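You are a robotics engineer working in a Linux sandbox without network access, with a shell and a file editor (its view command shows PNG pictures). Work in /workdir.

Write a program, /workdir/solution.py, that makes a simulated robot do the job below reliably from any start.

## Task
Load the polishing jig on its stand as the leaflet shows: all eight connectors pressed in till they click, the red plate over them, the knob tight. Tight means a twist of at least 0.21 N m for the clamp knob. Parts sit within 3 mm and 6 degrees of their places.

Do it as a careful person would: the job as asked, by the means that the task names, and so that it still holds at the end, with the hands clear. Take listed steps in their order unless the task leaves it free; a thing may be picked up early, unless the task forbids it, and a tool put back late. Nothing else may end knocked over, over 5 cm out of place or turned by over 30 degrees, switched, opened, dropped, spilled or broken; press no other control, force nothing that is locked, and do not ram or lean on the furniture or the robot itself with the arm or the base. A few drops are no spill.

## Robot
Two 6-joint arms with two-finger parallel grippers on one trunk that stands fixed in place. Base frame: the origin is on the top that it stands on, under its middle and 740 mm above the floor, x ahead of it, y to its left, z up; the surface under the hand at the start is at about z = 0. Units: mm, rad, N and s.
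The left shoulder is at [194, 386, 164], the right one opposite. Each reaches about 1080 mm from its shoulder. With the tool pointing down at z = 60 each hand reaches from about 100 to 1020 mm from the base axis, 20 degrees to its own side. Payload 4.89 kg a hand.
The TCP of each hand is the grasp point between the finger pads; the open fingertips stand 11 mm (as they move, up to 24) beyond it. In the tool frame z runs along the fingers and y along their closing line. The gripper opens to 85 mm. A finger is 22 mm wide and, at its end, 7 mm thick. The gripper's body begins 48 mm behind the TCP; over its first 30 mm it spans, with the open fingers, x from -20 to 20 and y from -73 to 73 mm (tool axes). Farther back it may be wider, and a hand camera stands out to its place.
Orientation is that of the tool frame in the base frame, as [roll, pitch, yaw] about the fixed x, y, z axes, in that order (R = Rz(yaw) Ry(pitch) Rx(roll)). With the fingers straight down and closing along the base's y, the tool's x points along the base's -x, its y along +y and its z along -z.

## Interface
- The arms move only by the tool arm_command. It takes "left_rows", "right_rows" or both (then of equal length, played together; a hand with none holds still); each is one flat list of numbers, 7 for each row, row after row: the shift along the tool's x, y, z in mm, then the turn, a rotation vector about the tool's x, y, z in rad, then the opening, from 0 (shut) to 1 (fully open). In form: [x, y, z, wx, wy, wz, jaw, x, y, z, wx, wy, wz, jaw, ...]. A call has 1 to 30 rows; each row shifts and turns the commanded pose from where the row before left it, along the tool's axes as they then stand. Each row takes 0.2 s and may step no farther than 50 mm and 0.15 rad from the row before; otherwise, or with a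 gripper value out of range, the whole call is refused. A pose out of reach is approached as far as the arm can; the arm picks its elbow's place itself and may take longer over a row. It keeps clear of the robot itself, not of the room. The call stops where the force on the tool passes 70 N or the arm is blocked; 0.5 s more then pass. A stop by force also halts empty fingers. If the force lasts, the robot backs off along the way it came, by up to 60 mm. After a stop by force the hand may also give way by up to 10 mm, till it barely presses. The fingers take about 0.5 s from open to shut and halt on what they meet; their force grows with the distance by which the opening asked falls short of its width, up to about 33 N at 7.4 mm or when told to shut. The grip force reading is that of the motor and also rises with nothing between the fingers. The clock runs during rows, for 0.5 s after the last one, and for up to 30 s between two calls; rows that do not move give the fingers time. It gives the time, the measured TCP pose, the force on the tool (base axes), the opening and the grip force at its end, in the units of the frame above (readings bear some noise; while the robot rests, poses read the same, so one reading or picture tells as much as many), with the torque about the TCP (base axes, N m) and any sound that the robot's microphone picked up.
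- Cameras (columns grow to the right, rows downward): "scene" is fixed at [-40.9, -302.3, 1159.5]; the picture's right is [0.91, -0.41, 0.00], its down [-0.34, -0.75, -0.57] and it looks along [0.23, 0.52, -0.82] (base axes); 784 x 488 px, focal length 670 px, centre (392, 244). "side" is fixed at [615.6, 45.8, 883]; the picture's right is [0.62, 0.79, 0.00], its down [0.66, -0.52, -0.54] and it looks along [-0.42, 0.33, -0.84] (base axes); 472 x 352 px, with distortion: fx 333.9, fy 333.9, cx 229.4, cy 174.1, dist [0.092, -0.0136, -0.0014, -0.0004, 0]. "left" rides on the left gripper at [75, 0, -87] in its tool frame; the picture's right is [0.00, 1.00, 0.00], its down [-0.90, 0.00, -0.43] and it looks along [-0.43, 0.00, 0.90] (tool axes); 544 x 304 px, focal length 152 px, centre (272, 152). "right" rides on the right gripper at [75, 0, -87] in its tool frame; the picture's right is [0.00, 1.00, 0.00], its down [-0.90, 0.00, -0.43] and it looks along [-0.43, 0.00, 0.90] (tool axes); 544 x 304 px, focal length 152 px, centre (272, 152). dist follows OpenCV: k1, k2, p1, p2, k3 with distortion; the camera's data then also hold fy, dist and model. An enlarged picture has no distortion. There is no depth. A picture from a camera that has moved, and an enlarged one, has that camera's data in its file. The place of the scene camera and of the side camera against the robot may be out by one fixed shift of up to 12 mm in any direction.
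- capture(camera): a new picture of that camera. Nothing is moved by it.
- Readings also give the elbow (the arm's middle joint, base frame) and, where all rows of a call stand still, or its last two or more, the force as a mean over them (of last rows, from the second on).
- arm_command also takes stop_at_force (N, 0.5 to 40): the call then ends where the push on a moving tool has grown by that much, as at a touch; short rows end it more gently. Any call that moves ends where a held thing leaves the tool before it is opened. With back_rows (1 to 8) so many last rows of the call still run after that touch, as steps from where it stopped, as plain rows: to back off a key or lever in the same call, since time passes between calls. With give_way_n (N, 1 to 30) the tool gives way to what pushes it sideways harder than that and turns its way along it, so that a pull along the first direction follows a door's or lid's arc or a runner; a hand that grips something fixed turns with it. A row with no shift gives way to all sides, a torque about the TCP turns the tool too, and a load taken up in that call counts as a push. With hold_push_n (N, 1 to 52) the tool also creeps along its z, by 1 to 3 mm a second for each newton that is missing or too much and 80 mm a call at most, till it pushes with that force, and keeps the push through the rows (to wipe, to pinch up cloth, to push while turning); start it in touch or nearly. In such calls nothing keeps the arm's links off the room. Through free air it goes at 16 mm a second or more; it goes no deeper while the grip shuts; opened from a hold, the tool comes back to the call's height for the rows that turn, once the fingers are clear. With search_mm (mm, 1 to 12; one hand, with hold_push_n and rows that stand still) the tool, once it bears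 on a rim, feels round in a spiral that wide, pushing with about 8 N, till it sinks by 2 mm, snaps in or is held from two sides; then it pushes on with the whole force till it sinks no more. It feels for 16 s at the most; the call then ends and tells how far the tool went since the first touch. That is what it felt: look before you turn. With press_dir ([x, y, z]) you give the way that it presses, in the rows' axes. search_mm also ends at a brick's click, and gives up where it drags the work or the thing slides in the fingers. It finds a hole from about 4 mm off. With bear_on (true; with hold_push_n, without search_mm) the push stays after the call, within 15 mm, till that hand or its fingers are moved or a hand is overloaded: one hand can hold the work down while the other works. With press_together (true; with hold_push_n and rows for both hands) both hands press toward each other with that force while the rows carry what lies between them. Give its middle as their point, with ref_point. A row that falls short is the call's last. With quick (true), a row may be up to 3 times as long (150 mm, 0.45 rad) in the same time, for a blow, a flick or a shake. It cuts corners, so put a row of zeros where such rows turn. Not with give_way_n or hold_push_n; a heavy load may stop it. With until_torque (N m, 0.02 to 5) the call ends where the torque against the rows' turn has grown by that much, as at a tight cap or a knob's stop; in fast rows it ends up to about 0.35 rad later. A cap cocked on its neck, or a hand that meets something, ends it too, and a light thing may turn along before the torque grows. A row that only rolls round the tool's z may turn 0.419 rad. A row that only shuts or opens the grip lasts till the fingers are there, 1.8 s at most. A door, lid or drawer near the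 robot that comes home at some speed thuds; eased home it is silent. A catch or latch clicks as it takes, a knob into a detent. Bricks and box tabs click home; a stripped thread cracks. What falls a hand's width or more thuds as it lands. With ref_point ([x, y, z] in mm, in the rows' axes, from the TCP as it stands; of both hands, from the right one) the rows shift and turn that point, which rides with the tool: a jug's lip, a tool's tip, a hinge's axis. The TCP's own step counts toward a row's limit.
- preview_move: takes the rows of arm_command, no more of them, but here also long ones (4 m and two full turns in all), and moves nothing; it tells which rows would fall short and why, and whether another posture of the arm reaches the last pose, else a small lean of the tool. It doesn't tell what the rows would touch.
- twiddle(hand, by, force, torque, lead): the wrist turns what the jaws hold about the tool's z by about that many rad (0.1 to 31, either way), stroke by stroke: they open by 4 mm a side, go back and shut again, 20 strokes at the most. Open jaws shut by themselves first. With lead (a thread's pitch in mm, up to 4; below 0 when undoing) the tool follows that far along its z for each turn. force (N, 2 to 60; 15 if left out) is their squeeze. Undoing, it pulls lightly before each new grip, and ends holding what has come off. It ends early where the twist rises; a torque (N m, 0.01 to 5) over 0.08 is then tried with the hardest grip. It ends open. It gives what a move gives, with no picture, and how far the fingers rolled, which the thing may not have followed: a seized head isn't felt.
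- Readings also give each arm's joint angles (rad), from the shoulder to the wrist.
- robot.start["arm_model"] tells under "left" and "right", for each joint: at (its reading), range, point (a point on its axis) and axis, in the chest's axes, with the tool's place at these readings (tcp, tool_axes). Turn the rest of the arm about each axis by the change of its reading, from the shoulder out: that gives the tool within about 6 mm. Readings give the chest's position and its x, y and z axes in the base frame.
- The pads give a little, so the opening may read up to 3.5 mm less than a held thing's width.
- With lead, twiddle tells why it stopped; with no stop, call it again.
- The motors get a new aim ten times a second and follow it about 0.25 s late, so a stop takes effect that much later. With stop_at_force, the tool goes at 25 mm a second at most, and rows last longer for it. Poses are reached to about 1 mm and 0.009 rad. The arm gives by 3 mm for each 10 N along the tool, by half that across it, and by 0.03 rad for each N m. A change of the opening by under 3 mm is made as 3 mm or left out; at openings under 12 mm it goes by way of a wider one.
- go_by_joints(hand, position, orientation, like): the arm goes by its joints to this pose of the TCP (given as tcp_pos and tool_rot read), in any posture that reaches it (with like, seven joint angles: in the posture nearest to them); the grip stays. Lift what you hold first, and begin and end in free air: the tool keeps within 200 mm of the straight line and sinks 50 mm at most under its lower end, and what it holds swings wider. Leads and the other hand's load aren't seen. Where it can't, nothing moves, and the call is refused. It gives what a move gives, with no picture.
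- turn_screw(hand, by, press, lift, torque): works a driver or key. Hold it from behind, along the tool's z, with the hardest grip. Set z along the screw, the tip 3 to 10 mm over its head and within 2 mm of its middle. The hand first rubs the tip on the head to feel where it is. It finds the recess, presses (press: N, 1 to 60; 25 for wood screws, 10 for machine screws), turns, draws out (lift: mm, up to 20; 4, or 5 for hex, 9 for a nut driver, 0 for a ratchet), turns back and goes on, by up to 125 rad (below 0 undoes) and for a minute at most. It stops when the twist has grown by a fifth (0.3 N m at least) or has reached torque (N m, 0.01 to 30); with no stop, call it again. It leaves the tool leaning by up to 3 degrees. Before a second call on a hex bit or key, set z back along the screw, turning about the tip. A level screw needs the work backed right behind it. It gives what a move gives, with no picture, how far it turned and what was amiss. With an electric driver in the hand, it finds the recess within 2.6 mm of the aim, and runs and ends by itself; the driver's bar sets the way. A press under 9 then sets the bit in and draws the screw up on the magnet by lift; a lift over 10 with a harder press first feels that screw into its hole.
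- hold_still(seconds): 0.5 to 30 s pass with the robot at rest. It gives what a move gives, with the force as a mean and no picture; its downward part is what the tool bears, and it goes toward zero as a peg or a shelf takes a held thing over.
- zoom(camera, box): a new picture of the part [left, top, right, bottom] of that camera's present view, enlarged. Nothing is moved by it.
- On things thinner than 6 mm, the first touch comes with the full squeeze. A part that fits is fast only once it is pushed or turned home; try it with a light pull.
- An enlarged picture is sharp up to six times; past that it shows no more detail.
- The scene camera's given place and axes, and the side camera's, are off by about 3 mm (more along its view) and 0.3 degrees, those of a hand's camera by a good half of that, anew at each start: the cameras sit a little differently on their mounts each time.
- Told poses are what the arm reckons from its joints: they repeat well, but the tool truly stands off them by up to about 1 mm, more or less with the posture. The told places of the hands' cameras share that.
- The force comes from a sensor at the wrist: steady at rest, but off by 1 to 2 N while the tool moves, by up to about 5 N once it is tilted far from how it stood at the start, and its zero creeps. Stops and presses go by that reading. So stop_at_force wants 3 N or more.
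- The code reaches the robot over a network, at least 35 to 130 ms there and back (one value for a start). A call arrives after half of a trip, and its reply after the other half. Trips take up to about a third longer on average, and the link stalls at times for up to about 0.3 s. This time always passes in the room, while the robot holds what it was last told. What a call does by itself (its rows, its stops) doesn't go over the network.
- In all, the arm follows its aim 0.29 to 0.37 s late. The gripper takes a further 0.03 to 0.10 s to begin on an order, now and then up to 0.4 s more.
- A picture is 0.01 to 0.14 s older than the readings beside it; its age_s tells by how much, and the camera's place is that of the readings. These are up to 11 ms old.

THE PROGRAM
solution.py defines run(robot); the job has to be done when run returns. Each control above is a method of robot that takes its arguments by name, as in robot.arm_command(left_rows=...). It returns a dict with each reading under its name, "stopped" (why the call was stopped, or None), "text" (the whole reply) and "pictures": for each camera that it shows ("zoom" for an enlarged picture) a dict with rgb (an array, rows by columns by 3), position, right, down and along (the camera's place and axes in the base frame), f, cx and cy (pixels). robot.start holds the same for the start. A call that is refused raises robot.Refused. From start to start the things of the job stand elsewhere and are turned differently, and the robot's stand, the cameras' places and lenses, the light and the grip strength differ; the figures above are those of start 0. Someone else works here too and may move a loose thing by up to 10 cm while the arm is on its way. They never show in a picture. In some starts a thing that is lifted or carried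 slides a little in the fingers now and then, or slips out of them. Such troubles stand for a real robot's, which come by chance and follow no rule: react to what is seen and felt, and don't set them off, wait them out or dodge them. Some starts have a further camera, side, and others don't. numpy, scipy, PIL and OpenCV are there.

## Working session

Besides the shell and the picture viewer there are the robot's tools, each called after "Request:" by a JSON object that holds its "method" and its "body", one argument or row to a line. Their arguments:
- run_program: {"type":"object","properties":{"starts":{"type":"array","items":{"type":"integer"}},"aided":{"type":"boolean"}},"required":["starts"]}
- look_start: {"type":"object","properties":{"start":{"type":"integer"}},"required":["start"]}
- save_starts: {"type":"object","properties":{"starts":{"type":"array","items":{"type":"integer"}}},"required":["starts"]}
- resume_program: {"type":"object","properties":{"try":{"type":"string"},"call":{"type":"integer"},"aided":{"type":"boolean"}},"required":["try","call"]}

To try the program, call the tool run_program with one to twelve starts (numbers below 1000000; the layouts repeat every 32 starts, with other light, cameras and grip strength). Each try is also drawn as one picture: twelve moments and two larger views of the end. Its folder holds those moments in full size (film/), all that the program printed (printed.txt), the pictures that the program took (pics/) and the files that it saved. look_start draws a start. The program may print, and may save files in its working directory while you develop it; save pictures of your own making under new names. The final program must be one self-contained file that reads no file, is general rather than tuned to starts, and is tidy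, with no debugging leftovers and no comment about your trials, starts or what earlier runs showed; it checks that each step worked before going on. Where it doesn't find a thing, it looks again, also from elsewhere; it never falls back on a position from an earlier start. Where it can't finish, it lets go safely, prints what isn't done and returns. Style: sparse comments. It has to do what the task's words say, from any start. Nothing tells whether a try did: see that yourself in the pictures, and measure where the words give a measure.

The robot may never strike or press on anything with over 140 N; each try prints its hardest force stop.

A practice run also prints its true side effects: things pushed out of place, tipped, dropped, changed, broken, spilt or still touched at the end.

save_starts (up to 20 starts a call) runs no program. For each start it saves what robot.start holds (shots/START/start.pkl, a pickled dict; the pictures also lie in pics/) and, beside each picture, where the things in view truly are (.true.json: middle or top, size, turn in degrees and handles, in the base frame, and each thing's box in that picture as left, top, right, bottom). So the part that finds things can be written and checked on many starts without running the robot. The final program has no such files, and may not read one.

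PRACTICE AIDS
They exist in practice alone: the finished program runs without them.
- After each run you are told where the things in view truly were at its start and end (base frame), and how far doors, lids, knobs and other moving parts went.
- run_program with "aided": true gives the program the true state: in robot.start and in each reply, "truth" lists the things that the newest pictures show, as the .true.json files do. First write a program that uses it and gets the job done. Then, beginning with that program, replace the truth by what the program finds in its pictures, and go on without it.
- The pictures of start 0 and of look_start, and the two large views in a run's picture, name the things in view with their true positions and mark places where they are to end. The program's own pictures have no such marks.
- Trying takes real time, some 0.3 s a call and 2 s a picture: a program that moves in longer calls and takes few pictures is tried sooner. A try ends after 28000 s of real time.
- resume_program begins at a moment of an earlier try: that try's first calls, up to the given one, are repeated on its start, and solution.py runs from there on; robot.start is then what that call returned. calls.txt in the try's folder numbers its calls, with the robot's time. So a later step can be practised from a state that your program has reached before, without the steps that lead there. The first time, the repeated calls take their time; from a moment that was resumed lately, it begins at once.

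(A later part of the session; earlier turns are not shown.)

```bash
cd /workdir && cat src/50_plan.py src/60_bench.py
```

```text
# ---------------------------------------------------------------- choosing how to hold a part

TRAVEL = 106.0
LEANS = (0, 0.1, -0.1, 0.2, -0.2, 0.3, -0.3, 0.4, -0.4, 0.5, -0.5, 0.65, -0.65)


@dataclass
class Grip:
    """holds are poses of the tool on a part; each may be turned about the part's axis in so many turns."""
    shape: Shape
    width: int
    slack: int
    turns: int
    symmetry: int
    holds: list
    cost: float = 0.0

    def tool(self, i, n):
        return upright(0, 0, 0, i * 2 * PI / self.turns) @ self.holds[n]


def pinch(width, height, depth, lean, aside=0.0):
    """Pinches a part at a height on its axis, that deep in the pads and that far off their middle."""
    return downward(0, 0, height, 0, lean) @ pose([aside, 0, depth - fingertips(width)])


def pinches(width, height, depth, lowest):
    """A pinch for each lean, raised till the pads stay above lowest."""
    return [pinch(width, max(height, lowest + depth * np.cos(lean) + 11 * abs(np.sin(lean))), depth, lean)
            for lean in LEANS]


def flanks(height, lean):
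    """Pinches of a lying connector, the pads just clear of what it lies on."""
    tool = shifted(pinch(9, height, 0, lean), x=np.sign(lean) * (3.2 - 11 * abs(np.cos(lean))))
    return [shifted(tool, y=y) for y in (0, 2, -2)]


def endwise(yaw, lean, aside):
    """Pinches a lying connector by its two ends."""
    height = 11 * abs(np.sin(lean)) - aside * np.sin(lean) - 3.2
    return inv(LYING) @ downward(0, 0, height, yaw, lean) @ pose([aside, 0, -fingertips(CONNECTOR_LENGTH)])


LYING = pose([-CONNECTOR_LENGTH / 2, 0, 0], turn([0, PI / 2, 0]))
OFF_CENTRE = [pinch(9, 23, 6, side * lean, side * 5) for lean in (0.26, 0.3, 0.34) for side in (1, -1)]
GRIPS = dict(jig=Grip(jig_with(()), 18, 10, 24, 2, pinches(18, 27, 7, 11)),
             connector=Grip(CONNECTOR, 9, 5, 4, 2, pinches(9, 23, 6, 12.5) + OFF_CENTRE),
             plate=Grip(PLATE, 28, 10, 24, 8, pinches(28, 16, 8, 7.5)),
             knob=Grip(KNOB, 30, 10, 24, 24, pinches(30, 14, 8.5, 4)))
ON_BOOT = Grip(CONNECTOR, 0, 0, 8, 8, [pinch(0, CONNECTOR_LENGTH + 3, 0, lean) for lean in LEANS[:9]])
RAISING = Grip(CONNECTOR, 9, 5, 2, 2, pinches(9, 20, 6, 3) + [
    tool for lean in (0.85, 1, 1.1, 1.2, 1.3) for tool in flanks(12.5, lean)])
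MOVING = Grip(CONNECTOR, 9, 5, 2, 2, [
    tool for height, side, lean in product((13, 24, 0, 36, 46), (1, -1), (0, 0.25, -0.25, 0.5, -0.5))
    for tool in flanks(height, side * (PI / 2 + lean))], cost=0.6)
ENDWISE = Grip(CONNECTOR, 55, 8, 2, 2, [
    endwise(yaw, lean, aside) for yaw, lean, aside in
    product((PI / 2, -PI / 2), (0, 0.25, -0.25, 0.5, -0.5), (0, 3.5, -3.5, 7, -7))
    if (11 - aside * np.sign(lean)) * abs(lean) < 2.5], cost=0.9)


def hover(tool, part):
    return shifted(tool, z=TRAVEL - part[2, 3])


class Site:
    """A pose of a part among other things, and what each way to hold it there costs each hand.

    With like, only the holds that work best at that other site are weighed.
    """

    def __init__(self, bench, grip, T, things, key=None, like=None):
        self.grip, self.T, self.key = grip, T, key
        self.cost = {hand: np.full((grip.turns, len(grip.holds)), np.inf) for hand in bench.hands}
        for i, n in product(range(grip.turns), like.best_holds() if like else range(len(grip.holds))):
            tool = self.tool(i, n)
            strains = [hand.strain(tool) + hand.strain(hover(tool, T)) / 2 for hand in bench.hands]
            if min(strains) == np.inf:
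                continue
            room = min(clearance(tool, grip.width, things),
                       clearance(tool, grip.width + grip.slack, [*things, (grip.shape, T)]))
            common = grip.cost + tilt_of(tool) / 2 + 0.08 * max(0, 3 - room) + bench.crowding(tool)
            for hand, strain in zip(bench.hands, strains):
                if room > 0.5 and (tilt_of(tool) < 0.7 or bench.room_to_lean(hand, tool)):
                    self.cost[hand][i, n] = common + strain

    def tool(self, i, n):
        return self.T @ self.grip.tool(i, n)

    def least(self):
        return min(cost.min() for cost in self.cost.values())

    def best_holds(self):
        return {n for cost in self.cost.values() for n in cost.min(0).argsort()[:6] if cost[:, n].min() < 10}


@dataclass
class Plan:
    """grasp is the tool's pose on the part, spin the part's turn from its target's pose."""
    hand: Hand
    source: Site
    target: Site
    grasp: np.ndarray
    spin: np.ndarray


def cheapest(hand, sources, targets):
    """(cost, source, its turn, target, its turn, hold) of the best way from a source to a target."""
    best = (np.inf,)
    for a, b in product(sources, targets):
        if a.grip is not b.grip:
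            continue
        i, j = np.indices((a.grip.turns,) * 2)
        alike = (i - j) * a.grip.symmetry % a.grip.turns == 0
        costs = np.where(alike[..., None], a.cost[hand][:, None] + b.cost[hand], np.inf)
        if costs.min() < best[0]:
            i, j, n = np.unravel_index(costs.argmin(), costs.shape)
            best = (costs.min(), a, i, b, j, n)
    return best


# ---------------------------------------------------------------- what is known of the bench

BENCH_LOW, BENCH_HIGH, BENCH_CELL = (-80, -640), (640, 960), 5
BENCH = plan_grid(BENCH_LOW, BENCH_HIGH, BENCH_CELL)
BULK = np.array([[75, 0, -100, 35], [0, 0, -70, 65], [0, 0, -160, 50], [0, 0, -242, 65]])
FLAT = (3, 3, 1, 0, 0, 0.3)


class Bench:
    def __init__(self, robot):
        self.robot = robot
        self.hands = [Hand(robot, "left"), Hand(robot, "right")]
        self.active = None
        self.where = {}
        self.sockets, self.ports, self.strays = EIGHT, (), []
        self.bare = np.zeros(BENCH.shape[:2], bool)
        self.room = np.zeros(BENCH.shape[:2])

    def shape(self, name):
        if name == "jig":
            return jig_with(self.ports)
        return holder_with(self.sockets) if name == "holder" else PARTS[name].shape

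    def things(self, *but):
        parts = [(self.shape(name), T) for name, T in self.where.items() if name not in but]
        return parts + [(CONNECTOR, T) for T in self.strays]

    def use(self, hand, *places):
        """Makes room for a hand to work at the places."""
        for arm in self.hands:
            arm.mind(np.vstack([np.zeros(3), *(apply(T, shape.skeleton) for shape, T in self.things())]))
        track = np.vstack([np.linspace(hand.shoulder[:2], T[:2, 3], 12) for T in (hand.tcp, *places)])
        next(other for other in self.hands if other is not hand).keep_off(track)
        self.active = hand

    def note_bare(self, view):
        layer, covered = flatten(view, view.maps["mat"], BENCH, 0)
        self.bare |= covered & (layer > 0.6)
        self.map_room()
        return view

    def map_room(self):
        free = self.bare.copy()
        for name, T in self.where.items():
            free |= norm(BENCH - T[:2, 3], axis=2) < PARTS[name].radius + 10
        free = cv2.medianBlur(free.astype(np.uint8), 5)
        self.room = BENCH_CELL * (distance_transform_edt(free) - distance_transform_edt(1 - free))

    def room_at(self, points):
        """How far the points lie inside the ground on which nothing unknown stands."""
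        i, j = np.rint((points[..., :2] - BENCH_LOW) / BENCH_CELL).astype(int).T
        return self.room[np.clip(j, 0, len(self.room) - 1), np.clip(i, 0, self.room.shape[1] - 1)]

    def crowding(self, tool):
        """How deep the hand's bulk reaches in over unknown things, such as the leaflets."""
        points = apply(tool, BULK[:, :3])
        feared = np.minimum(300, 3 * (BULK[:, 3] - self.room_at(points)))
        return max(0, (feared - points[:, 2]).max()) / 800

    def room_to_lean(self, hand, tool):
        """Whether a far-leant hand has its wrist over open mat."""
        _, azimuth, _, _, height = hand.posture(tool)
        points = apply(tool, [[0, 0, -160], [0, 0, -TOOL_LENGTH], [0, 0, -TOOL_LENGTH]])[:, :2]
        points[2] -= WRIST_LINK * np.array([np.cos(azimuth), np.sin(azimuth)])
        parts = [norm(points - T[:2, 3], axis=1).min() - PARTS[name].radius for name, T in self.where.items()]
        return self.room_at(points).min() > 70 and (height > 170 or min(parts) > 60)

    def scene(self):
        return self.note_bare(View(self.robot.capture(camera="scene")["pictures"]["scene"]))

    def overlook(self, T, hands=None):
        """Brings a hand high over a place, its camera facing it; None if neither can."""
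        options = []
        for hand, swing, beyond in product(hands or self.hands, (0, 1.2, -1.2), (40, -40, 120)):
            reach = gap(T, pose(hand.shoulder))
            tool = hand.lookout(reach + beyond, hand.bearing(T[:3, 3]), swing)
            cost = gap(tool @ CAMERA_MOUNT, T) + reach / 5 + 100 * (hand is not self.active)
            options.append((cost, hand, tool))
        for _, hand, tool in sorted(options, key=lambda option: option[0])[:12]:
            self.use(hand, tool)
            if hand.way_to(tool):
                hand.go(tool)
                if hand.calibration < 0.9:
                    hand.calibrate()
                return hand
        return None

    def prepare(self, hand, near):
        if not hand.calibration:
            self.overlook(near, [hand])

    def views_round(self, hand, T):
        """Enlarged pictures of a place from three sides."""
        reach, views = gap(T, pose(hand.shoulder)), []
        for beyond, aside in ((150, 0), (10, 130), (10, -130)):
            tool = hand.lookout(reach + beyond, hand.bearing(T[:3, 3]) + aside / max(reach, 220))
            self.use(hand, tool)
            if hand.way_to(tool):
                hand.go(tool)
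                views.append(hand.look(T[:3, 3] + list(product((-50, 50), (-50, 50), (-20, 30)))))
        return views

    def outlooks(self):
        """Ever more wide pictures: from the fixed camera, then from the hands."""
        yield self.scene()
        for y in (400, 0, -300, 750):
            if hand := self.overlook(upright(280, y, 0)):
                hand.grip(FULL_OPENING)
                yield self.note_bare(hand.look())
                yield self.scene()

    def match(self, view, name, T, reach=5.0, swing=0.1):
        loose = FLAT if name != "knob" else (3, 3, 0, 0, 0, 0)
        found = fit([view], self.shape(name), T, self.things(name), reach, swing * (name != "knob"), loose)
        found.score *= min(1, found.count / 40)
        note('  match', name, getattr(view, 'n', ''), found)  # dbg
        return found

    def close_look(self, hand, name, T):
        corners = apply(T, self.shape(name).corners)
        return hand.look(np.vstack([corners + [6, 6, 0], corners - [6, 6, 0]]))

    def inspect(self, name, guess):
        """Looks for a part from above a guess at its place."""
        part, hand = PARTS[name], self.overlook(guess)
        if hand is None:
            return None
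        wide = self.note_bare(hand.look())
        for _, T in spot(wide, part, guess[:2, 3] - 70, guess[:2, 3] + 70, 2):
            if self.taken(name, T):
                continue
            view = self.close_look(hand, name, T)
            T = next((T for _, T in spot(view, part, T[:2, 3] - 15, T[:2, 3] + 15, 1)), T)
            yaws = (0, -PI / 12, PI / 12) if name == "plate" else (0,)
            found = max((self.match(view, name, T @ upright(0, 0, 0, yaw), 6, 0.14) for yaw in yaws),
                        key=lambda f: f.score)
            if found.score > 0.55:
                return found.T
        return None

    def taken(self, name, T):
        return any(gap(T, other) < min(PARTS[key].radius, 55) for key, other in self.where.items() if key != name)

    def find(self, name):
        known = self.where.pop(name, None)
        T = None if known is None else self.inspect(name, known)
        for view in self.outlooks() if T is None else ():
            guesses = [g for score, g in spot(view, PARTS[name], (-20, -520), (560, 900), 6)
                       if score > 0.15 and not self.taken(name, g)]
            T = next((T for g in guesses[:3] if (T := self.inspect(name, g)) is not None), None)
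            if T is not None:
                break
        if T is None:
            raise Failed(f"the {name} can't be found")
        if known is not None and abs(wrap(yaw_of(T) - yaw_of(known))) > PI / 2:
            T = T @ upright(0, 0, 0, PI)
        self.where[name] = T
        self.map_room()
        note('FOUND', name, T)  # dbg

    def confirm(self, hand, name):
        """Measures a part anew from where the hand is; False if it isn't where it was."""
        found = self.match(self.close_look(hand, name, self.where[name]), name, self.where[name], 4, 0.05)
        there = found.score > (0.45 if name == "holder" else 0.65)
        if there:
            self.where[name] = found.T
        return there

    def plan(self, sources, targets, dearest=100.0):
        """The cheapest way from a source to a target that the arm confirms it can go, or None."""
        confirmed = set()
        for _ in range(200):
            ways = [(cheapest(hand, sources, targets), hand) for hand in self.hands]
            way, hand = min(ways, key=lambda w: w[0][0] + 0.25 * (w[1] is not self.active))
            if way[0] > dearest:
                return None
            _, a, i, b, j, n = way
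            self.use(hand, a.T, b.T)
            for site, k in ((b, j), (a, i)):
                if (hand, site, k, n) not in confirmed and not hand.can_work(site.tool(k, n), site.T):
                    site.cost[hand][k, n] = np.inf
                    site.cost[hand][:, n] += 0.03
                    site.cost[hand] += 0.02
                    note('  out of reach', hand.name, site.key, k, n, np.array(hand.posture(site.tool(k, n))))  # dbg
                    break
                confirmed.add((hand, site, k, n))
            else:
                note('PLAN', hand.name, a.key, i, '->', b.key, j, 'hold', n, 'lean', angles_of(b.tool(j, n))[1], 'cost', a.cost[hand][i, n], b.cost[hand][j, n])  # dbg
                spin = upright(0, 0, 0, (j - i) * 2 * PI / a.grip.turns)
                return Plan(hand, a, b, a.grip.tool(i, n), spin)
        return None
```

```bash
cd /workdir && cat src/62_handling.py src/65_stray.py
```

```text
# ---------------------------------------------------------------- taking and placing

FEELERS = np.vstack([[0, 0], [0, 0], circle(0.9, 6), circle(1.8, 10, 0.3)])
# How freely each part may sit in the fingers, and the score from which a fit is sure.
IN_HAND = dict(jig=((2, 2, 1, 0.05, 0.05, 0.1), 0.8), plate=((2, 2, 1, 0.05, 0.05, 0.1), 0.85),
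               knob=((2, 2, 1, 0.03, 0.03, 0), 0.7), connector=((2, 2, 0.5, 0.02, 0.02, 0), 0.55))


@dataclass
class Seat:
    """A part's pose on a base; it meets the rim that much higher, and counts as in from within."""
    base: str
    T: np.ndarray
    rim: float
    within: float
    force: float
    firm: float = 0.0


KNOB_ENTRY, THREAD = 7.0, 7.2
SEATS = dict(jig=Seat("stand", pose([0, 0, STAND_FLOOR]), STAND_TOP - STAND_FLOOR, 4, 9),
             plate=Seat("jig", pose([0, 0, POST_TOP]), STUD_TOP - POST_TOP, 2.5, 9),
             knob=Seat("jig", pose([0, 0, STUD_TOP - KNOB_ENTRY]), KNOB_ENTRY, 4, 5))
PORT_SEATS = [Seat("jig", pose([*p, PORT_FLOOR]), PORT_TOP - PORT_FLOOR, 5, 14, 30) for p in PORTS]


def measure_load(view, tool, load, things):
    """The load's pose in the tool's frame; where it isn't seen as it was, other ways to sit are tried."""
    loose, sure = IN_HAND[load.name]
    pads = tool @ pose([0, 0, fingertips(load.grip.width) - 6])

    def trial(T):
        found = fit([view], load.grip.shape, T, things, 3, 0.07 * bool(loose[5]), loose)
        found.score *= found.count > 30
        return found

    def turned(T):
        return [T @ upright(0, 0, 0, angle) for angle in (0.13, -0.13, 0.26, -0.26, 0.39) if loose[5]]

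    def sunk(T):
        return [shifted(T, z=-depth) for depth in (4, 8, 12, 16, 20)]

    def tipped(T):
        return [pads @ pose([0, 0, 0], turn([0, angle, 0])) @ inv(pads) @ T
                for angle in (0.12, -0.12, 0.24, -0.24, 0.36, -0.36)]

    start = tool @ load.held
    best = trial(start)
    for others in (turned, sunk, tipped, turned):
        if best.score < sure:
            found = max(map(trial, others(start)), key=lambda f: f.score, default=best)
            if found.score > best.score + 0.15:
                best, start = found, found.T
    note('  in hand', load.name, getattr(view, 'n', ''), step_between(load.held, inv(tool) @ best.T) * [1, 1, 1, 57.3, 57.3, 57.3], best.score, best.count, 'true', true_held(tool, load.name, load.held))  # dbg
    if best.score < 0.55:
        return load.held
    seen = inv(tool) @ best.T
    if load.name == "connector":
        tip = step_between(load.held, seen)[4]
        return pose(seen[:3, 3] * [1, 0, 1], turn([0, tip * (abs(tip) > 0.05), 0]) @ load.held[:3, :3])
    return seen


class Handling(Bench):
    def pick(self, plan, name, T):
        """Grips the part at T."""
        hand, grip = plan.hand, plan.source.grip
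        tool = T @ plan.grasp
        hand.grip(grip.width + grip.slack + 2)
        hand.move(hover(tool, T))
        if not (hand.move(shifted(tool, z=4), step=5, stop_at_force=8) and hand.move(tool)):
            raise Setback(f"the fingers met something on the way to the {name}")
        hand.grip(0)
        hand.rest()
        held = inv(hand.tcp) @ T
        held[1, 3] = 0
        note('  gripped', hand.opening, held)  # dbg
        if abs(hand.opening - grip.width + 0.5) > 2:
            self.let_go(hand, grip)
            raise Setback(f"the fingers missed the {name}")
        hand.aim, hand.load, hand.sounds = hand.tcp, Load(name, grip, held, hand.tcp), []

    def carry(self, hand, place):
        """Lifts the load and brings it over a place."""
        hand.move(shifted(hand.aim, z=12), step=4)
        hand.move(hover(hand.aim, hand.aim @ hand.load.held), step=20)
        sabotage(self, hand, place)  # dbg
        hand.go(hover(place @ inv(hand.load.held), place))

    def see_load(self, hand):
        corners = apply(hand.aim @ hand.load.held, hand.load.grip.shape.corners)
        view = hand.look(np.vstack([corners + 6, corners - [6, 6, 14]]))
        hand.check_hold()
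        hand.load.held = measure_load(view, hand.tcp, hand.load, self.things())

    def feel_in(self, hand, seat, spin):
        """Lowers the load into its seat, trying round about while it stands on the rim."""
        load, place = hand.load, self.where[seat.base] @ seat.T @ spin
        for x, y in FEELERS:
            self.see_load(hand)
            zero, goal = hand.force, shifted(place, x, y) @ inv(load.held)
            if (clearance(goal, load.grip.width, self.things()) < -2.5
                    or not hand.move(shifted(goal, z=hand.aim[2, 3] - goal[2, 3]), step=5)):
                raise Setback(f"the {load.name} has shifted too far in the fingers")
            hand.move(shifted(goal, z=min(seat.rim + 2.5, hand.aim[2, 3] - goal[2, 3])), step=5, stop_at_force=6)
            reached = hand.press(goal, seat.force, zero)
            left = reached[2, 3] - goal[2, 3]
            note('  pressed', x, y, 'left', step_between(goal, reached)[:3], hand.sounds)  # dbg
            if seat.firm and not hand.clicked() and abs(left - seat.rim) > 2:
                reached = hand.press(shifted(reached, z=-left), seat.firm, zero)
                left = reached[2, 3] - goal[2, 3]
                note('  pressed on', step_between(goal, reached)[:3], hand.sounds)  # dbg
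            if hand.clicked() or left < seat.within:
                return reached
            if left > seat.rim + 1.5:
                load.held = inv(reached) @ shifted(reached @ load.held, z=seat.rim - left)
            hand.move(shifted(reached, z=max(0, seat.rim - left) + 5), step=5)
        raise Setback(f"the {load.name} doesn't go into its place")

    def let_go(self, hand, grip):
        hand.grip(grip.width + grip.slack)
        hand.move(shifted(hand.aim, z=25), step=8)
        hand.rise(150)

    def put_back(self, hand):
        """Sets the load down where it was taken, and lets go once it stands."""
        load = hand.load
        hand.move(hover(hand.aim, hand.aim @ load.held), step=10)
        hand.go(shifted(load.home, z=max(0, hand.aim[2, 3] - load.home[2, 3], TRAVEL - (load.home @ load.held)[2, 3])))
        hand.rest()
        zero = hand.force
        hand.move(shifted(load.home, z=12), step=5, stop_at_force=6)
        hand.press(load.home, 9, zero)
        self.let_go(hand, load.grip)

    def free_hand(self):
        """Leaves the working hand empty and clear of the parts."""
        hand = self.active
        if hand is None:
            return
        if hand.load:
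            try:
                self.put_back(hand)
            except Setback:
                if hand.load:
                    hand.move(shifted(hand.aim, z=-hand.aim[2, 3]), step=5, stop_at_force=5)
                    self.let_go(hand, hand.load.grip)
        hand.rise(200)


# ---------------------------------------------------------------- recovering a dropped connector

SPARE = 2.5


def standing(T):
    return T[2, 2] > np.cos(STANDING)


class Recovery(Handling):
    def socket(self, k):
        return self.where["holder"] @ pose([*SOCKETS[k], SOCKET_FLOOR])

    def port(self, k):
        return self.where["jig"] @ PORT_SEATS[k].T

    def missing(self):
        return 8 - len(self.sockets) - len(self.ports) - len(self.strays)

    def odd_blue(self, view):
        return OddBlue(view, [*map(self.socket, self.sockets), *map(self.port, self.ports), *self.strays], self.things())

    def searching_looks(self):
        for name in ("jig", "holder"):
            if hand := self.overlook(self.where[name]):
                yield hand.look(self.where[name][:3, 3] + list(product((-150, 150), (-150, 150), (0,))))
        yield from self.outlooks()

    def find_strays(self):
        for name in ("holder", "plate", "knob"):
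            self.find(name)
        middle = (self.where["jig"][:3, 3] + self.where["holder"][:3, 3]) / 2
        for view in self.searching_looks():
            blobs = self.odd_blue(view).blobs()
            blobs = blobs[self.room_at(blobs) > -15]
            note('  blobs', getattr(view, 'n', ''), *blobs)  # dbg
            for near in sorted(blobs, key=lambda point: norm(point - middle))[:3]:
                self.locate_stray(near)
                if not self.missing():
                    return

    def locate_stray(self, near):
        hand = self.overlook(pose(near))
        sights = [self.odd_blue(view) for view in self.views_round(hand, pose(near))] if hand else []
        if len(sights) < 2:
            return
        found = fit_stray(sights, near)
        T = settled(found.T, self.things())
        note('STRAY', found, 'settled', T, 'true', true_held(np.eye(4), 'connector', T))  # dbg
        if found.score < 0.6:
            return
        for k in EIGHT if tilt_of(found.T) < 0.25 else ():
            if k not in self.sockets and gap(T, self.socket(k)) < 3.5 and T[2, 3] < SOCKET_FLOOR + 5:
                self.sockets = tuple(sorted({*self.sockets, k}))
                return
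            if k not in self.ports and gap(T, self.port(k)) < 3.5 and T[2, 3] < self.port(k)[2, 3] + 4:
                self.push_home(k)
                return
        self.strays.append(T)

    def free_spots(self):
        """Places on the open mat near the jig, as it looks now."""
        jig = self.where["jig"]
        hand = self.overlook(jig)
        mat = np.zeros_like(self.bare)
        for view in [self.scene(), *([self.note_bare(hand.look())] if hand else [])]:
            layer, covered = flatten(view, view.maps["mat"], BENCH, 0)
            mat |= covered & (layer > 0.6)
        room = BENCH_CELL * distance_transform_edt(mat)
        merit = np.minimum(room, 100) - norm(BENCH - jig[:2, 3], axis=2) / 12
        for hand in self.hands:
            room[norm(BENCH - hand.shoulder[:2], axis=2) < 200] = 0
        spots = []
        while len(spots) < 6 and (room > 40).any():
            spots.append(BENCH[room > 40][merit[room > 40].argmax()])
            room[norm(BENCH - spots[-1], axis=2) < 80] = 0
        return spots

    def right_stray(self, T):
        """Stands a fallen connector up on the open mat, or else lays it there; False if it can't be taken."""
        others = [(shape, P) for shape, P in self.things() if P is not T]
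        spots = self.free_spots()
        sources = [Site(self, grip, shifted(T, z=SPARE), others) for grip in (RAISING, MOVING, ENDWISE)]
        rests = [np.eye(4), *[shifted(LYING, z=4.2)] * 2]
        targets = [Site(self, source.grip, upright(*spot, SPARE, k * PI / 4) @ rest, others, like=source)
                   for source, rest in zip(sources, rests) for spot in spots for k in range(8)]
        plan = self.plan(sources, targets, 7)
        if plan is None:
            return False
        hand, grip, place = plan.hand, plan.source.grip, plan.target.T @ plan.spin
        self.prepare(hand, T)
        hand.grip(grip.width + grip.slack + 2)
        hand.go(hover(T @ plan.grasp, T))
        T = self.confirm_stray(hand, T)
        hand.move(hover(T @ plan.grasp, T))
        hand.lower(shifted(T @ plan.grasp, z=-3))
        hand.play([shifted(hand.aim, z=fingertips(grip.width) - fingertips(hand.jaw))])
        hand.grip(0)
        hand.rest()
        note('  gripped stray', hand.opening, step_between(T @ plan.grasp, hand.tcp))  # dbg
        if not -6.5 < hand.opening - grip.width < 3.5:
            self.let_go(hand, grip)
            raise Setback("the fingers missed the dropped connector")
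        hand.aim, hand.load = hand.tcp, Load("connector", grip, inv(plan.grasp), hand.tcp)
        self.carry(hand, place)
        hand.lower(shifted(place @ plan.grasp, z=-SPARE - 4))
        note('  set down', step_between(place @ plan.grasp, hand.tcp))  # dbg
        self.let_go(hand, grip)
        self.locate_stray(place[:3, 3])
        return True

    def confirm_stray(self, hand, T):
        """Measures a stray anew from where the hand is, and counts it as taken."""
        self.strays = [P for P in self.strays if P is not T]
        corners = apply(T, CONNECTOR.corners)
        view = hand.look(np.vstack([corners + 12, corners - 12]))
        found = fit([view], CONNECTOR, T, self.things(), 4, 0.05, (3, 3, 0, 0, 0, 0.05))
        note('  stray again', view.n, found, 'true', true_held(np.eye(4), 'connector', found.T))  # dbg
        return found.T if found.score > 0.5 and found.count > 30 else T

    def push_home(self, port):
        """Presses on a connector's boot with the shut fingers."""
        site = Site(self, ON_BOOT, self.port(port), self.things())
        plan = self.plan([site], [site])
        if plan is None:
            raise Failed("a connector hasn't clicked, and neither arm can press it")
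        hand, tool = plan.hand, site.T @ plan.grasp
        hand.go(hover(tool, site.T))
        hand.grip(0)
        hand.rest()
        zero, hand.sounds = hand.force, []
        hand.move(shifted(tool, z=6), step=5, stop_at_force=6)
        reached = hand.press(shifted(tool, z=-3), 50, zero)
        note('  pushed', step_between(tool, reached)[:3], hand.sounds)  # dbg
        hand.rise(150)
        if not hand.clicked() and abs(reached[2, 3] - tool[2, 3] + 3) > 2:
            raise Setback("a connector doesn't click")
        self.ports = tuple(sorted({*self.ports, port}))
```

```bash
cd /workdir && cat src/70_job.py; cat tools/dbg.py tools/which.py exp4.py; ls tools runs; cat tools/ev
```

```text
# ---------------------------------------------------------------- the job

# The knob is tight after that many readings over that twist; a weak grip slips before the higher ones.
TIGHT = {0.35: 1, 0.26: 6, 0.225: 24}


class Job(Recovery):
    def bring(self, name):
        """Puts a part into its seat and keeps hold of it; gives the hand and its pose."""
        grip, seat = GRIPS[name], SEATS[name]
        self.find(name)
        source = Site(self, grip, self.where[name], self.things(name))
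        target = Site(self, grip, self.where[seat.base] @ seat.T, self.things(name))
        plan = self.plan([source], [target])
        if plan is None:
            raise Setback(f"neither arm can bring the {name} to its place")
        hand = plan.hand
        self.prepare(hand, target.T)
        hand.go(hover(target.T @ plan.spin @ plan.grasp, target.T))
        self.confirm(hand, seat.base)
        hand.go(hover(source.T @ plan.grasp, source.T))
        if not self.confirm(hand, name):
            raise Setback(f"the {name} has moved")
        self.pick(plan, name, self.where[name])
        del self.where[name]
        self.carry(hand, self.where[seat.base] @ seat.T @ plan.spin)
        reached = self.feel_in(hand, seat, plan.spin)
        return hand, reached, self.where[seat.base] @ seat.T @ plan.spin

    def set_down(self, name):
        hand, _, place = self.bring(name)
        self.let_go(hand, GRIPS[name])
        self.where[name] = place
        if not self.confirm(hand, name):
            raise Setback(f"the {name} isn't in its place")

    def load_jig(self):
        if "stand" not in self.where:
            self.find("stand")
        self.set_down("jig")

    def load_plate(self):
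        self.set_down("plate")

    def load_connector(self):
        if "holder" not in self.where:
            self.find("holder")
        if self.missing():
            self.find_strays()
        if len(self.ports) == 8 or any(self.right_stray(T) for T in self.strays if not standing(T)):
            return
        plan = self.plan_connector()
        hand, port, grip = plan.hand, plan.target.key, GRIPS["connector"]
        self.prepare(hand, plan.source.T)
        hand.go(hover(plan.source.T @ plan.grasp, plan.source.T))
        if plan.source.key is None:
            T = self.confirm_stray(hand, plan.source.T)
            self.pick(plan, "connector", T)
            if (hand.opening > 8.45) != (abs(plan.grasp[0, 1]) > 0.7):
                self.let_go(hand, grip)
                self.strays.append(T @ upright(0, 0, 0, PI / 2))
                return
        elif self.confirm(hand, "holder"):
            self.sockets = without(self.sockets, plan.source.key)
            self.pick(plan, "connector", self.socket(plan.source.key))
        else:
            self.find("holder")
            raise Setback("the holder has moved")
        self.carry(hand, plan.target.T @ plan.spin)
        self.confirm(hand, "jig")
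        self.feel_in(hand, PORT_SEATS[port], plan.spin)
        self.let_go(hand, grip)
        if hand.clicked():
            self.ports = tuple(sorted({*self.ports, port}))
        else:
            self.push_home(port)

    def plan_connector(self):
        """The most awkward free port comes first, and so does a connector that stands astray."""
        grip, holder = GRIPS["connector"], self.where["holder"]
        astray = [Site(self, grip, T, [(shape, P) for shape, P in self.things() if P is not T])
                  for T in self.strays if standing(T)]
        in_holder = [Site(self, grip, self.socket(k),
                          [*self.things("holder"), (holder_with(without(self.sockets, k)), holder)], k)
                     for k in self.sockets]
        targets = [Site(self, grip, self.port(k), self.things(), k) for k in EIGHT if k not in self.ports]
        targets.sort(key=lambda site: -site.least())
        for sources, target in product((astray, in_holder), targets):
            if plan := self.plan(sources, [target]):
                return plan
        raise Failed("no connector can be brought to a free port")

    def load_knob(self):
        grip = GRIPS["knob"]
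        hand, start, _ = self.bring("knob")
        knob = pose((start @ hand.load.held)[:3, 3])
        if tilt_of(start) > 0.25:
            self.let_go(hand, grip)
            site = Site(self, grip, knob, self.things())
            plan = self.plan([site], [site])
            hand = plan.hand
            hand.go(hover(knob @ plan.grasp, knob))
            self.confirm(hand, "jig")
            knob = pose([*self.where["jig"][:2, 3], knob[2, 3]])
            self.pick(plan, "knob", knob)
            start = hand.aim
        self.tighten(hand, start, knob)
        self.let_go(hand, grip)
        self.where["knob"] = self.where["jig"] @ pose([0, 0, POST_TOP + HUB_TOP])
        if not self.confirm(hand, "knob"):
            note('KNOB UNCONFIRMED')  # dbg

    def stroke_range(self, hand, at):
        """The widest span of turns about the stud, from and to, that the arm can make."""
        def free(angle):
            tool = at(angle, -THREAD)
            return hand.strain(tool) < hand.strain(at(0)) + 0.6 and clearance(tool, 39, self.things()) > 0.5

        steps = 0.15 * np.arange(1, 20)
        back, on = (np.cumprod([free(side * a) for a in steps]).sum() for side in (-1, 1))
        while back + on >= 2:
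            if back + on <= 20:
                path = [at(a, -THREAD) for a in 0.15 * np.r_[np.linspace(0, on, 9), np.linspace(on, -back, 15)]]
                if hand.can_follow(path):
                    return -0.15 * back, 0.15 * on
            back, on = (back - 1, on) if back > on else (back, on - 1)
        raise Failed("the arm has no room to turn the knob")

    def tighten(self, hand, start, axis):
        def at(angle, z=0.0):
            return axis @ upright(0, 0, z, -angle) @ inv(axis) @ start

        def arc(a, b):
            return [at(angle, sunk) for angle in np.linspace(a, b, int(abs(b - a) / 0.14) + 2)[1:]]

        def angle_now():
            return middle + wrap(angles_of(start)[0] - angles_of(hand.tcp)[0] - middle)

        def twist():
            return np.mean([hand.rest() or hand.torque[2] + np.cross(hand.tcp[:3, 3] - axis[:3, 3], hand.force)[2] / 1000
                            for _ in range(3)])

        first, last = self.stroke_range(hand, at)
        note('  strokes', first, last)  # dbg
        middle, turned, sunk, angle, felt = (first + last) / 2, 0.0, 0.0, 0.0, []
        for _ in range(150):
            free = max(felt, default=0) < min(TIGHT) and (last - angle < 0.1 or hand.play(arc(angle, last), until_torque=0.12))
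            turned += angle_now() - angle
            sunk = -min(THREAD, PITCH * turned / (2 * PI))
            hand.grip(39)
            hand.move(*arc(angle_now(), first))
            angle = first
            if free:
                if turned > 2 * PI * (THREAD / PITCH + 4):
                    raise Failed("the knob doesn't get tight")
                hand.grip(0)
                continue
            zero = twist()
            hand.grip(0)
            twists = [0.0]
            while max(twists) < max(TIGHT) and angle < last and (max(twists) > 0.1 or angle < first + 1.2):
                angle += 0.08
                hand.play([at(angle, sunk)])
                twists.append(twist() - zero)
                note('  twist', turned, angle - first, twists[-1], hand.force)  # dbg
            turned += angle - first
            felt += twists
            if any(sum(t >= level for t in felt) >= count for level, count in TIGHT.items()):
                undo_test(hand, at, angle, sunk, twist, zero)  # dbg
                return
        raise Failed("the knob doesn't get tight")

    def attempt(self, step):
        for _ in range(8):
            try:
                checkpoint(self, step.__name__)  # dbg
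                return step()
            except Setback as setback:
                reason = setback
                note('SETBACK', step.__name__, str(reason))  # dbg
                self.free_hand()
                self.strays = []
                if 'slipped' in str(reason): slipped(self, step)  # dbg
        raise reason

    def load_connectors(self):
        for _ in range(30):
            self.attempt(self.load_connector)
            if len(self.ports) == 8:
                return
        raise Failed("a dropped connector can't be stood up")


def without(keys, key):
    return tuple(k for k in keys if k != key)


def run(robot):
    job = Job(robot)
    steps = [("the jig on its stand", lambda: job.attempt(job.load_jig)),
             ("all eight connectors pressed in", job.load_connectors),
             ("the red plate over them", lambda: job.attempt(job.load_plate)),
             ("the knob tight", lambda: job.attempt(job.load_knob))]
    try:
        for hand in job.hands:
            hand.rise(HIGH)
        while steps:
            steps[0][1]()
            del steps[0]
        print("The jig is loaded and its knob is tight.")
    except (Failed, robot.Refused) as reason:
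        print(f"Stopped, as {reason}. Not done: {', '.join(name for name, _ in steps)}.")
    job.free_hand()


import pickle as _pk, time as _time
np.set_printoptions(suppress=True, linewidth=200, precision=2)
SHOTS = []
_T0 = _time.time()
def _fmt(x):
    if isinstance(x, Fit): return f"{_fmt(x.T)} sc {x.score:.2f} n {x.count}"
    if isinstance(x, np.ndarray) and x.shape == (4, 4): return f"[{x[0,3]:.1f} {x[1,3]:.1f} {x[2,3]:.1f} y{np.degrees(yaw_of(x)):.1f} t{np.degrees(tilt_of(x)):.1f}]"
    if isinstance(x, np.ndarray) and x.ndim == 1: return '[' + ' '.join(f'{v:.2f}' if abs(v) < 10 else f'{v:.1f}' for v in x) + ']'
    return round(float(x), 2) if isinstance(x, (float, np.floating)) else x
def note(*a):
    with open('log.txt', 'a') as f: print(*map(_fmt, a), file=f)
_look = Hand.look
def _look2(self, *a, **k):
    v = _look(self, *a, **k)
    d = dict(rgb=v.rgb, f=v.f, cx=v.centre[0], cy=v.centre[1], frame=v.frame, tcp=self.tcp, w=self.opening, hand=self.name, t=self.time, mount=self.mount)
    with open('shots.pkl', 'ab') as f: _pk.dump(d, f)
    SHOTS.append(1); v.n = len(SHOTS) - 1
    return v
Hand.look = _look2
_read = Hand.read
def _read2(self, r):
    _read(self, r); self.time = r['time']
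    extra = {k[:40]: (v[:150].replace('stopped in ', '').replace('the force on the tool changed by as much as was asked; the commanded pose now lies', 'FORCE')[:110] if isinstance(v, str) else v) for k, v in r.items() if not k.startswith(('hardest', 'stops so', 'left_', 'right_', 'chest', 'stopped in', 'left j', 'right j')) and k not in ('text', 'time', 'pictures', 'truth', 'arm_model') and v}
    note('!' if extra else '.', r['time'], self.name[0], self.tcp[:3, 3], 'f', self.force, 'tq', self.torque, 'w', self.opening, extra or '')
    return r
Hand.read = _read2
_cal = Hand.calibrate
def _cal2(self):
    _cal(self); note('CAL', self.name, self.calibration, self.mount[:3, 3] - CAMERA_MOUNT[:3, 3])
Hand.calibrate = _cal2
_run = run
def run(robot):
    try: _run(robot)
    finally: note('REAL', _time.time() - _T0)
TRUTH = [[]]
_TN = dict(jig='eight-port jig', plate='hold-down plate', knob='clamp knob', connector='unpolished connector')
_MID = dict(jig=34.5, plate=11, knob=10, connector=27.5)
class _Spy:
    def __init__(s, r): s.r = r; s.start = r.start; s.Refused = r.Refused
    def __getattr__(s, k):
        f = getattr(s.r, k)
        def g(**kw):
            out = f(**kw)
            if k in ('zoom', 'capture') and 'truth' in out: TRUTH[0] = out['truth']
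            return out
        return g
def true_held(tool, name, held):
    if not len(TRUTH[0]): return ''
    L = TRUTH[0]['things'] if isinstance(TRUTH[0], dict) else TRUTH[0]
    p = apply(tool @ held, [0, 0, _MID[name]])
    L = [t for t in L if t['name'] == _TN[name]]
    if not L: return ''
    t = min(L, key=lambda t: norm(t['centre'] - p))
    return f"{_fmt((t['centre'] - p) @ tool[:3, :3])} yaw {wrap(t['yaw'] - np.degrees(yaw_of(tool @ held)), 180):.0f} tilt {t.get('tilt')}"
def checkpoint(job, label):
    t = max(h.time for h in job.hands)
    note('STEP', label, t)
    st = dict(job={k: v for k, v in vars(job).items() if k not in ('robot', 'hands', 'active', 'room')}, active=job.active and job.active.name, time=t, label=label)
    for h in job.hands: st[h.name] = {k: getattr(h, k) for k in ('mount', 'calibration', 'camera_errors', 'jaw', 'aim', 'first_swing')}
    start = {**job.robot.start, 'pictures': {k: {**v, 'rgb': v['rgb'][:0]} for k, v in job.robot.start['pictures'].items()}}
    with open('states.pkl', 'ab') as f: _pk.dump((start, st), f)
def slipped(job, step): pass
_run2 = run
def run(robot): _run2(_Spy(robot))
def undo_test(*a): pass
def sabotage(*a): pass


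_POS = {(-40.9, -302.3, 1159.5): 0, (831.2, -578.4, 740.3): 1, (95.4, 1150.5, 686.9): 2, (910.5, 107.2, 744.5): 3, (773.0, -352.6, 936.8): 4, (846.9, -9.0, 706.9): 5, (858.6, 155.2, 834.2): 6, (-100.0, -214.9, 809.0): 7, (937.6, 784.1, 723.9): 8, (1043.7, 649.6, 1082.6): 9, (-108.9, 72.5, 856.8): 10, (841.5, 593.0, 792.1): 11, (861.3, 271.4, 735.9): 12, (39.4, 979.1, 732.0): 13, (773.4, -217.7, 793.1): 14, (-26.1, 785.7, 846.4): 15, (-65.8, -215.9, 791.2): 16, (1078.4, -44.9, 1015.6): 17, (591.3, 1176.8, 1155.1): 18, (48.2, -169.6, 826.8): 19, (852.4, -62.8, 629.5): 20, (-48.1, -120.9, 840.8): 21, (719.3, 248.7, 911.6): 22, (-105.7, 1061.5, 726.7): 23, (-241.6, 1002.8, 865.7): 24, (931.9, 716.9, 610.8): 25, (1194.4, 404.2, 1002.1): 26, (656.7, 72.5, 911.4): 27, (1130.5, 1372.8, 962.5): 28, (897.8, 667.6, 795.0): 29, (-88.2, 46.5, 852.1): 30, (881.0, 151.3, 679.6): 31}
def which(robot): return _POS.get(tuple(map(float, robot.start['pictures']['scene']['position'])))


DROPS = {0: {0: (0.5, 1), 5: (0.8, 1)}, 1: {0: (0.15, 1), 6: (0.9, 0)}, 11: {0: (0.1, 0), 4: (0.85, 1)}, 12: {0: (0.25, 1), 7: (0.95, 1)},
         2: {1: (0.0, 0), 4: (1.0, 0)}, 5: {0: (0.6, 1), 8: (0.5, 1)}, 6: {2: (0.4, 1), 6: (0.7, 0)}}
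_count = [0]
def sabotage(job, hand, place):
    if hand.load.name != 'connector' or hand.load.grip is not GRIPS['connector']: return
    todo = DROPS.get(which(job.robot), {}).get(_count[0]); _count[0] += 1
    if not todo: return
    share, moving = todo
    path = hand.steps(hand.way_to(hover(place @ inv(hand.load.held), place)), 20, SWING)
    d = np.r_[0, np.cumsum([gap(a, b) for a, b in zip(path, path[1:])])]
    k = max(1, int(np.searchsorted(d, share * d[-1] - 1e-3)))
    if moving:
        rows = np.array(hand.rows(path[1:k + 4], 40, .15)); rows[max(0, k - 1):, 6] = 22 / 85
        for i in range(0, len(rows), 30): hand.read(job.robot.arm_command(**{hand.name + '_rows': rows[i:i + 30].ravel().tolist()}))
        hand.aim = hand.tcp
    else: hand.move(*path[1:k + 1])
    hand.grip(22)
    raise Setback('let go on purpose')
runs:
003_start16
004_start3
005_start3
006_start3
007_start3
008_start3
009_start1
010_start1
011_start1
012_start1
013_start1
014_start1
015_start11
015_start14
015_start18
015_start3
015_start7
015_start9
016_start0
016_start12
016_start17
016_start20
016_start22
016_start26
016_start28
016_start3
016_start30
016_start4
016_start7
016_start9
017_start0
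017_start1
017_start11
017_start12
017_start17
017_start18
017_start3
017_start4
017_start7
017_start9
018_start0
018_start1
018_start11
018_start12
018_start2
018_start3
018_start4
018_start5
018_start6
018_start7

tools:
ba.py
ba2.py
base.py
dbg.py
ev
geo.py
lg
lib.py
mkshim.py
mont.py
pics.py
stray_data.py
summ.py
t_cal.py
t_con.py
t_knob.py
t_plan.py
t_right.py
t_spot.py
t_stray.py
which.py
#!/bin/bash
# ev RUN [from to]: the events of a run
grep -n -E '^(STEP|SETBACK|STRAY|PLAN|KNOB|  (gripped|set down|stray again|pushed|pressed|in hand))' /workdir/runs/$1/log.txt | cut -c1-190 | sed -n "${2:-1},${3:-9999}p"
```

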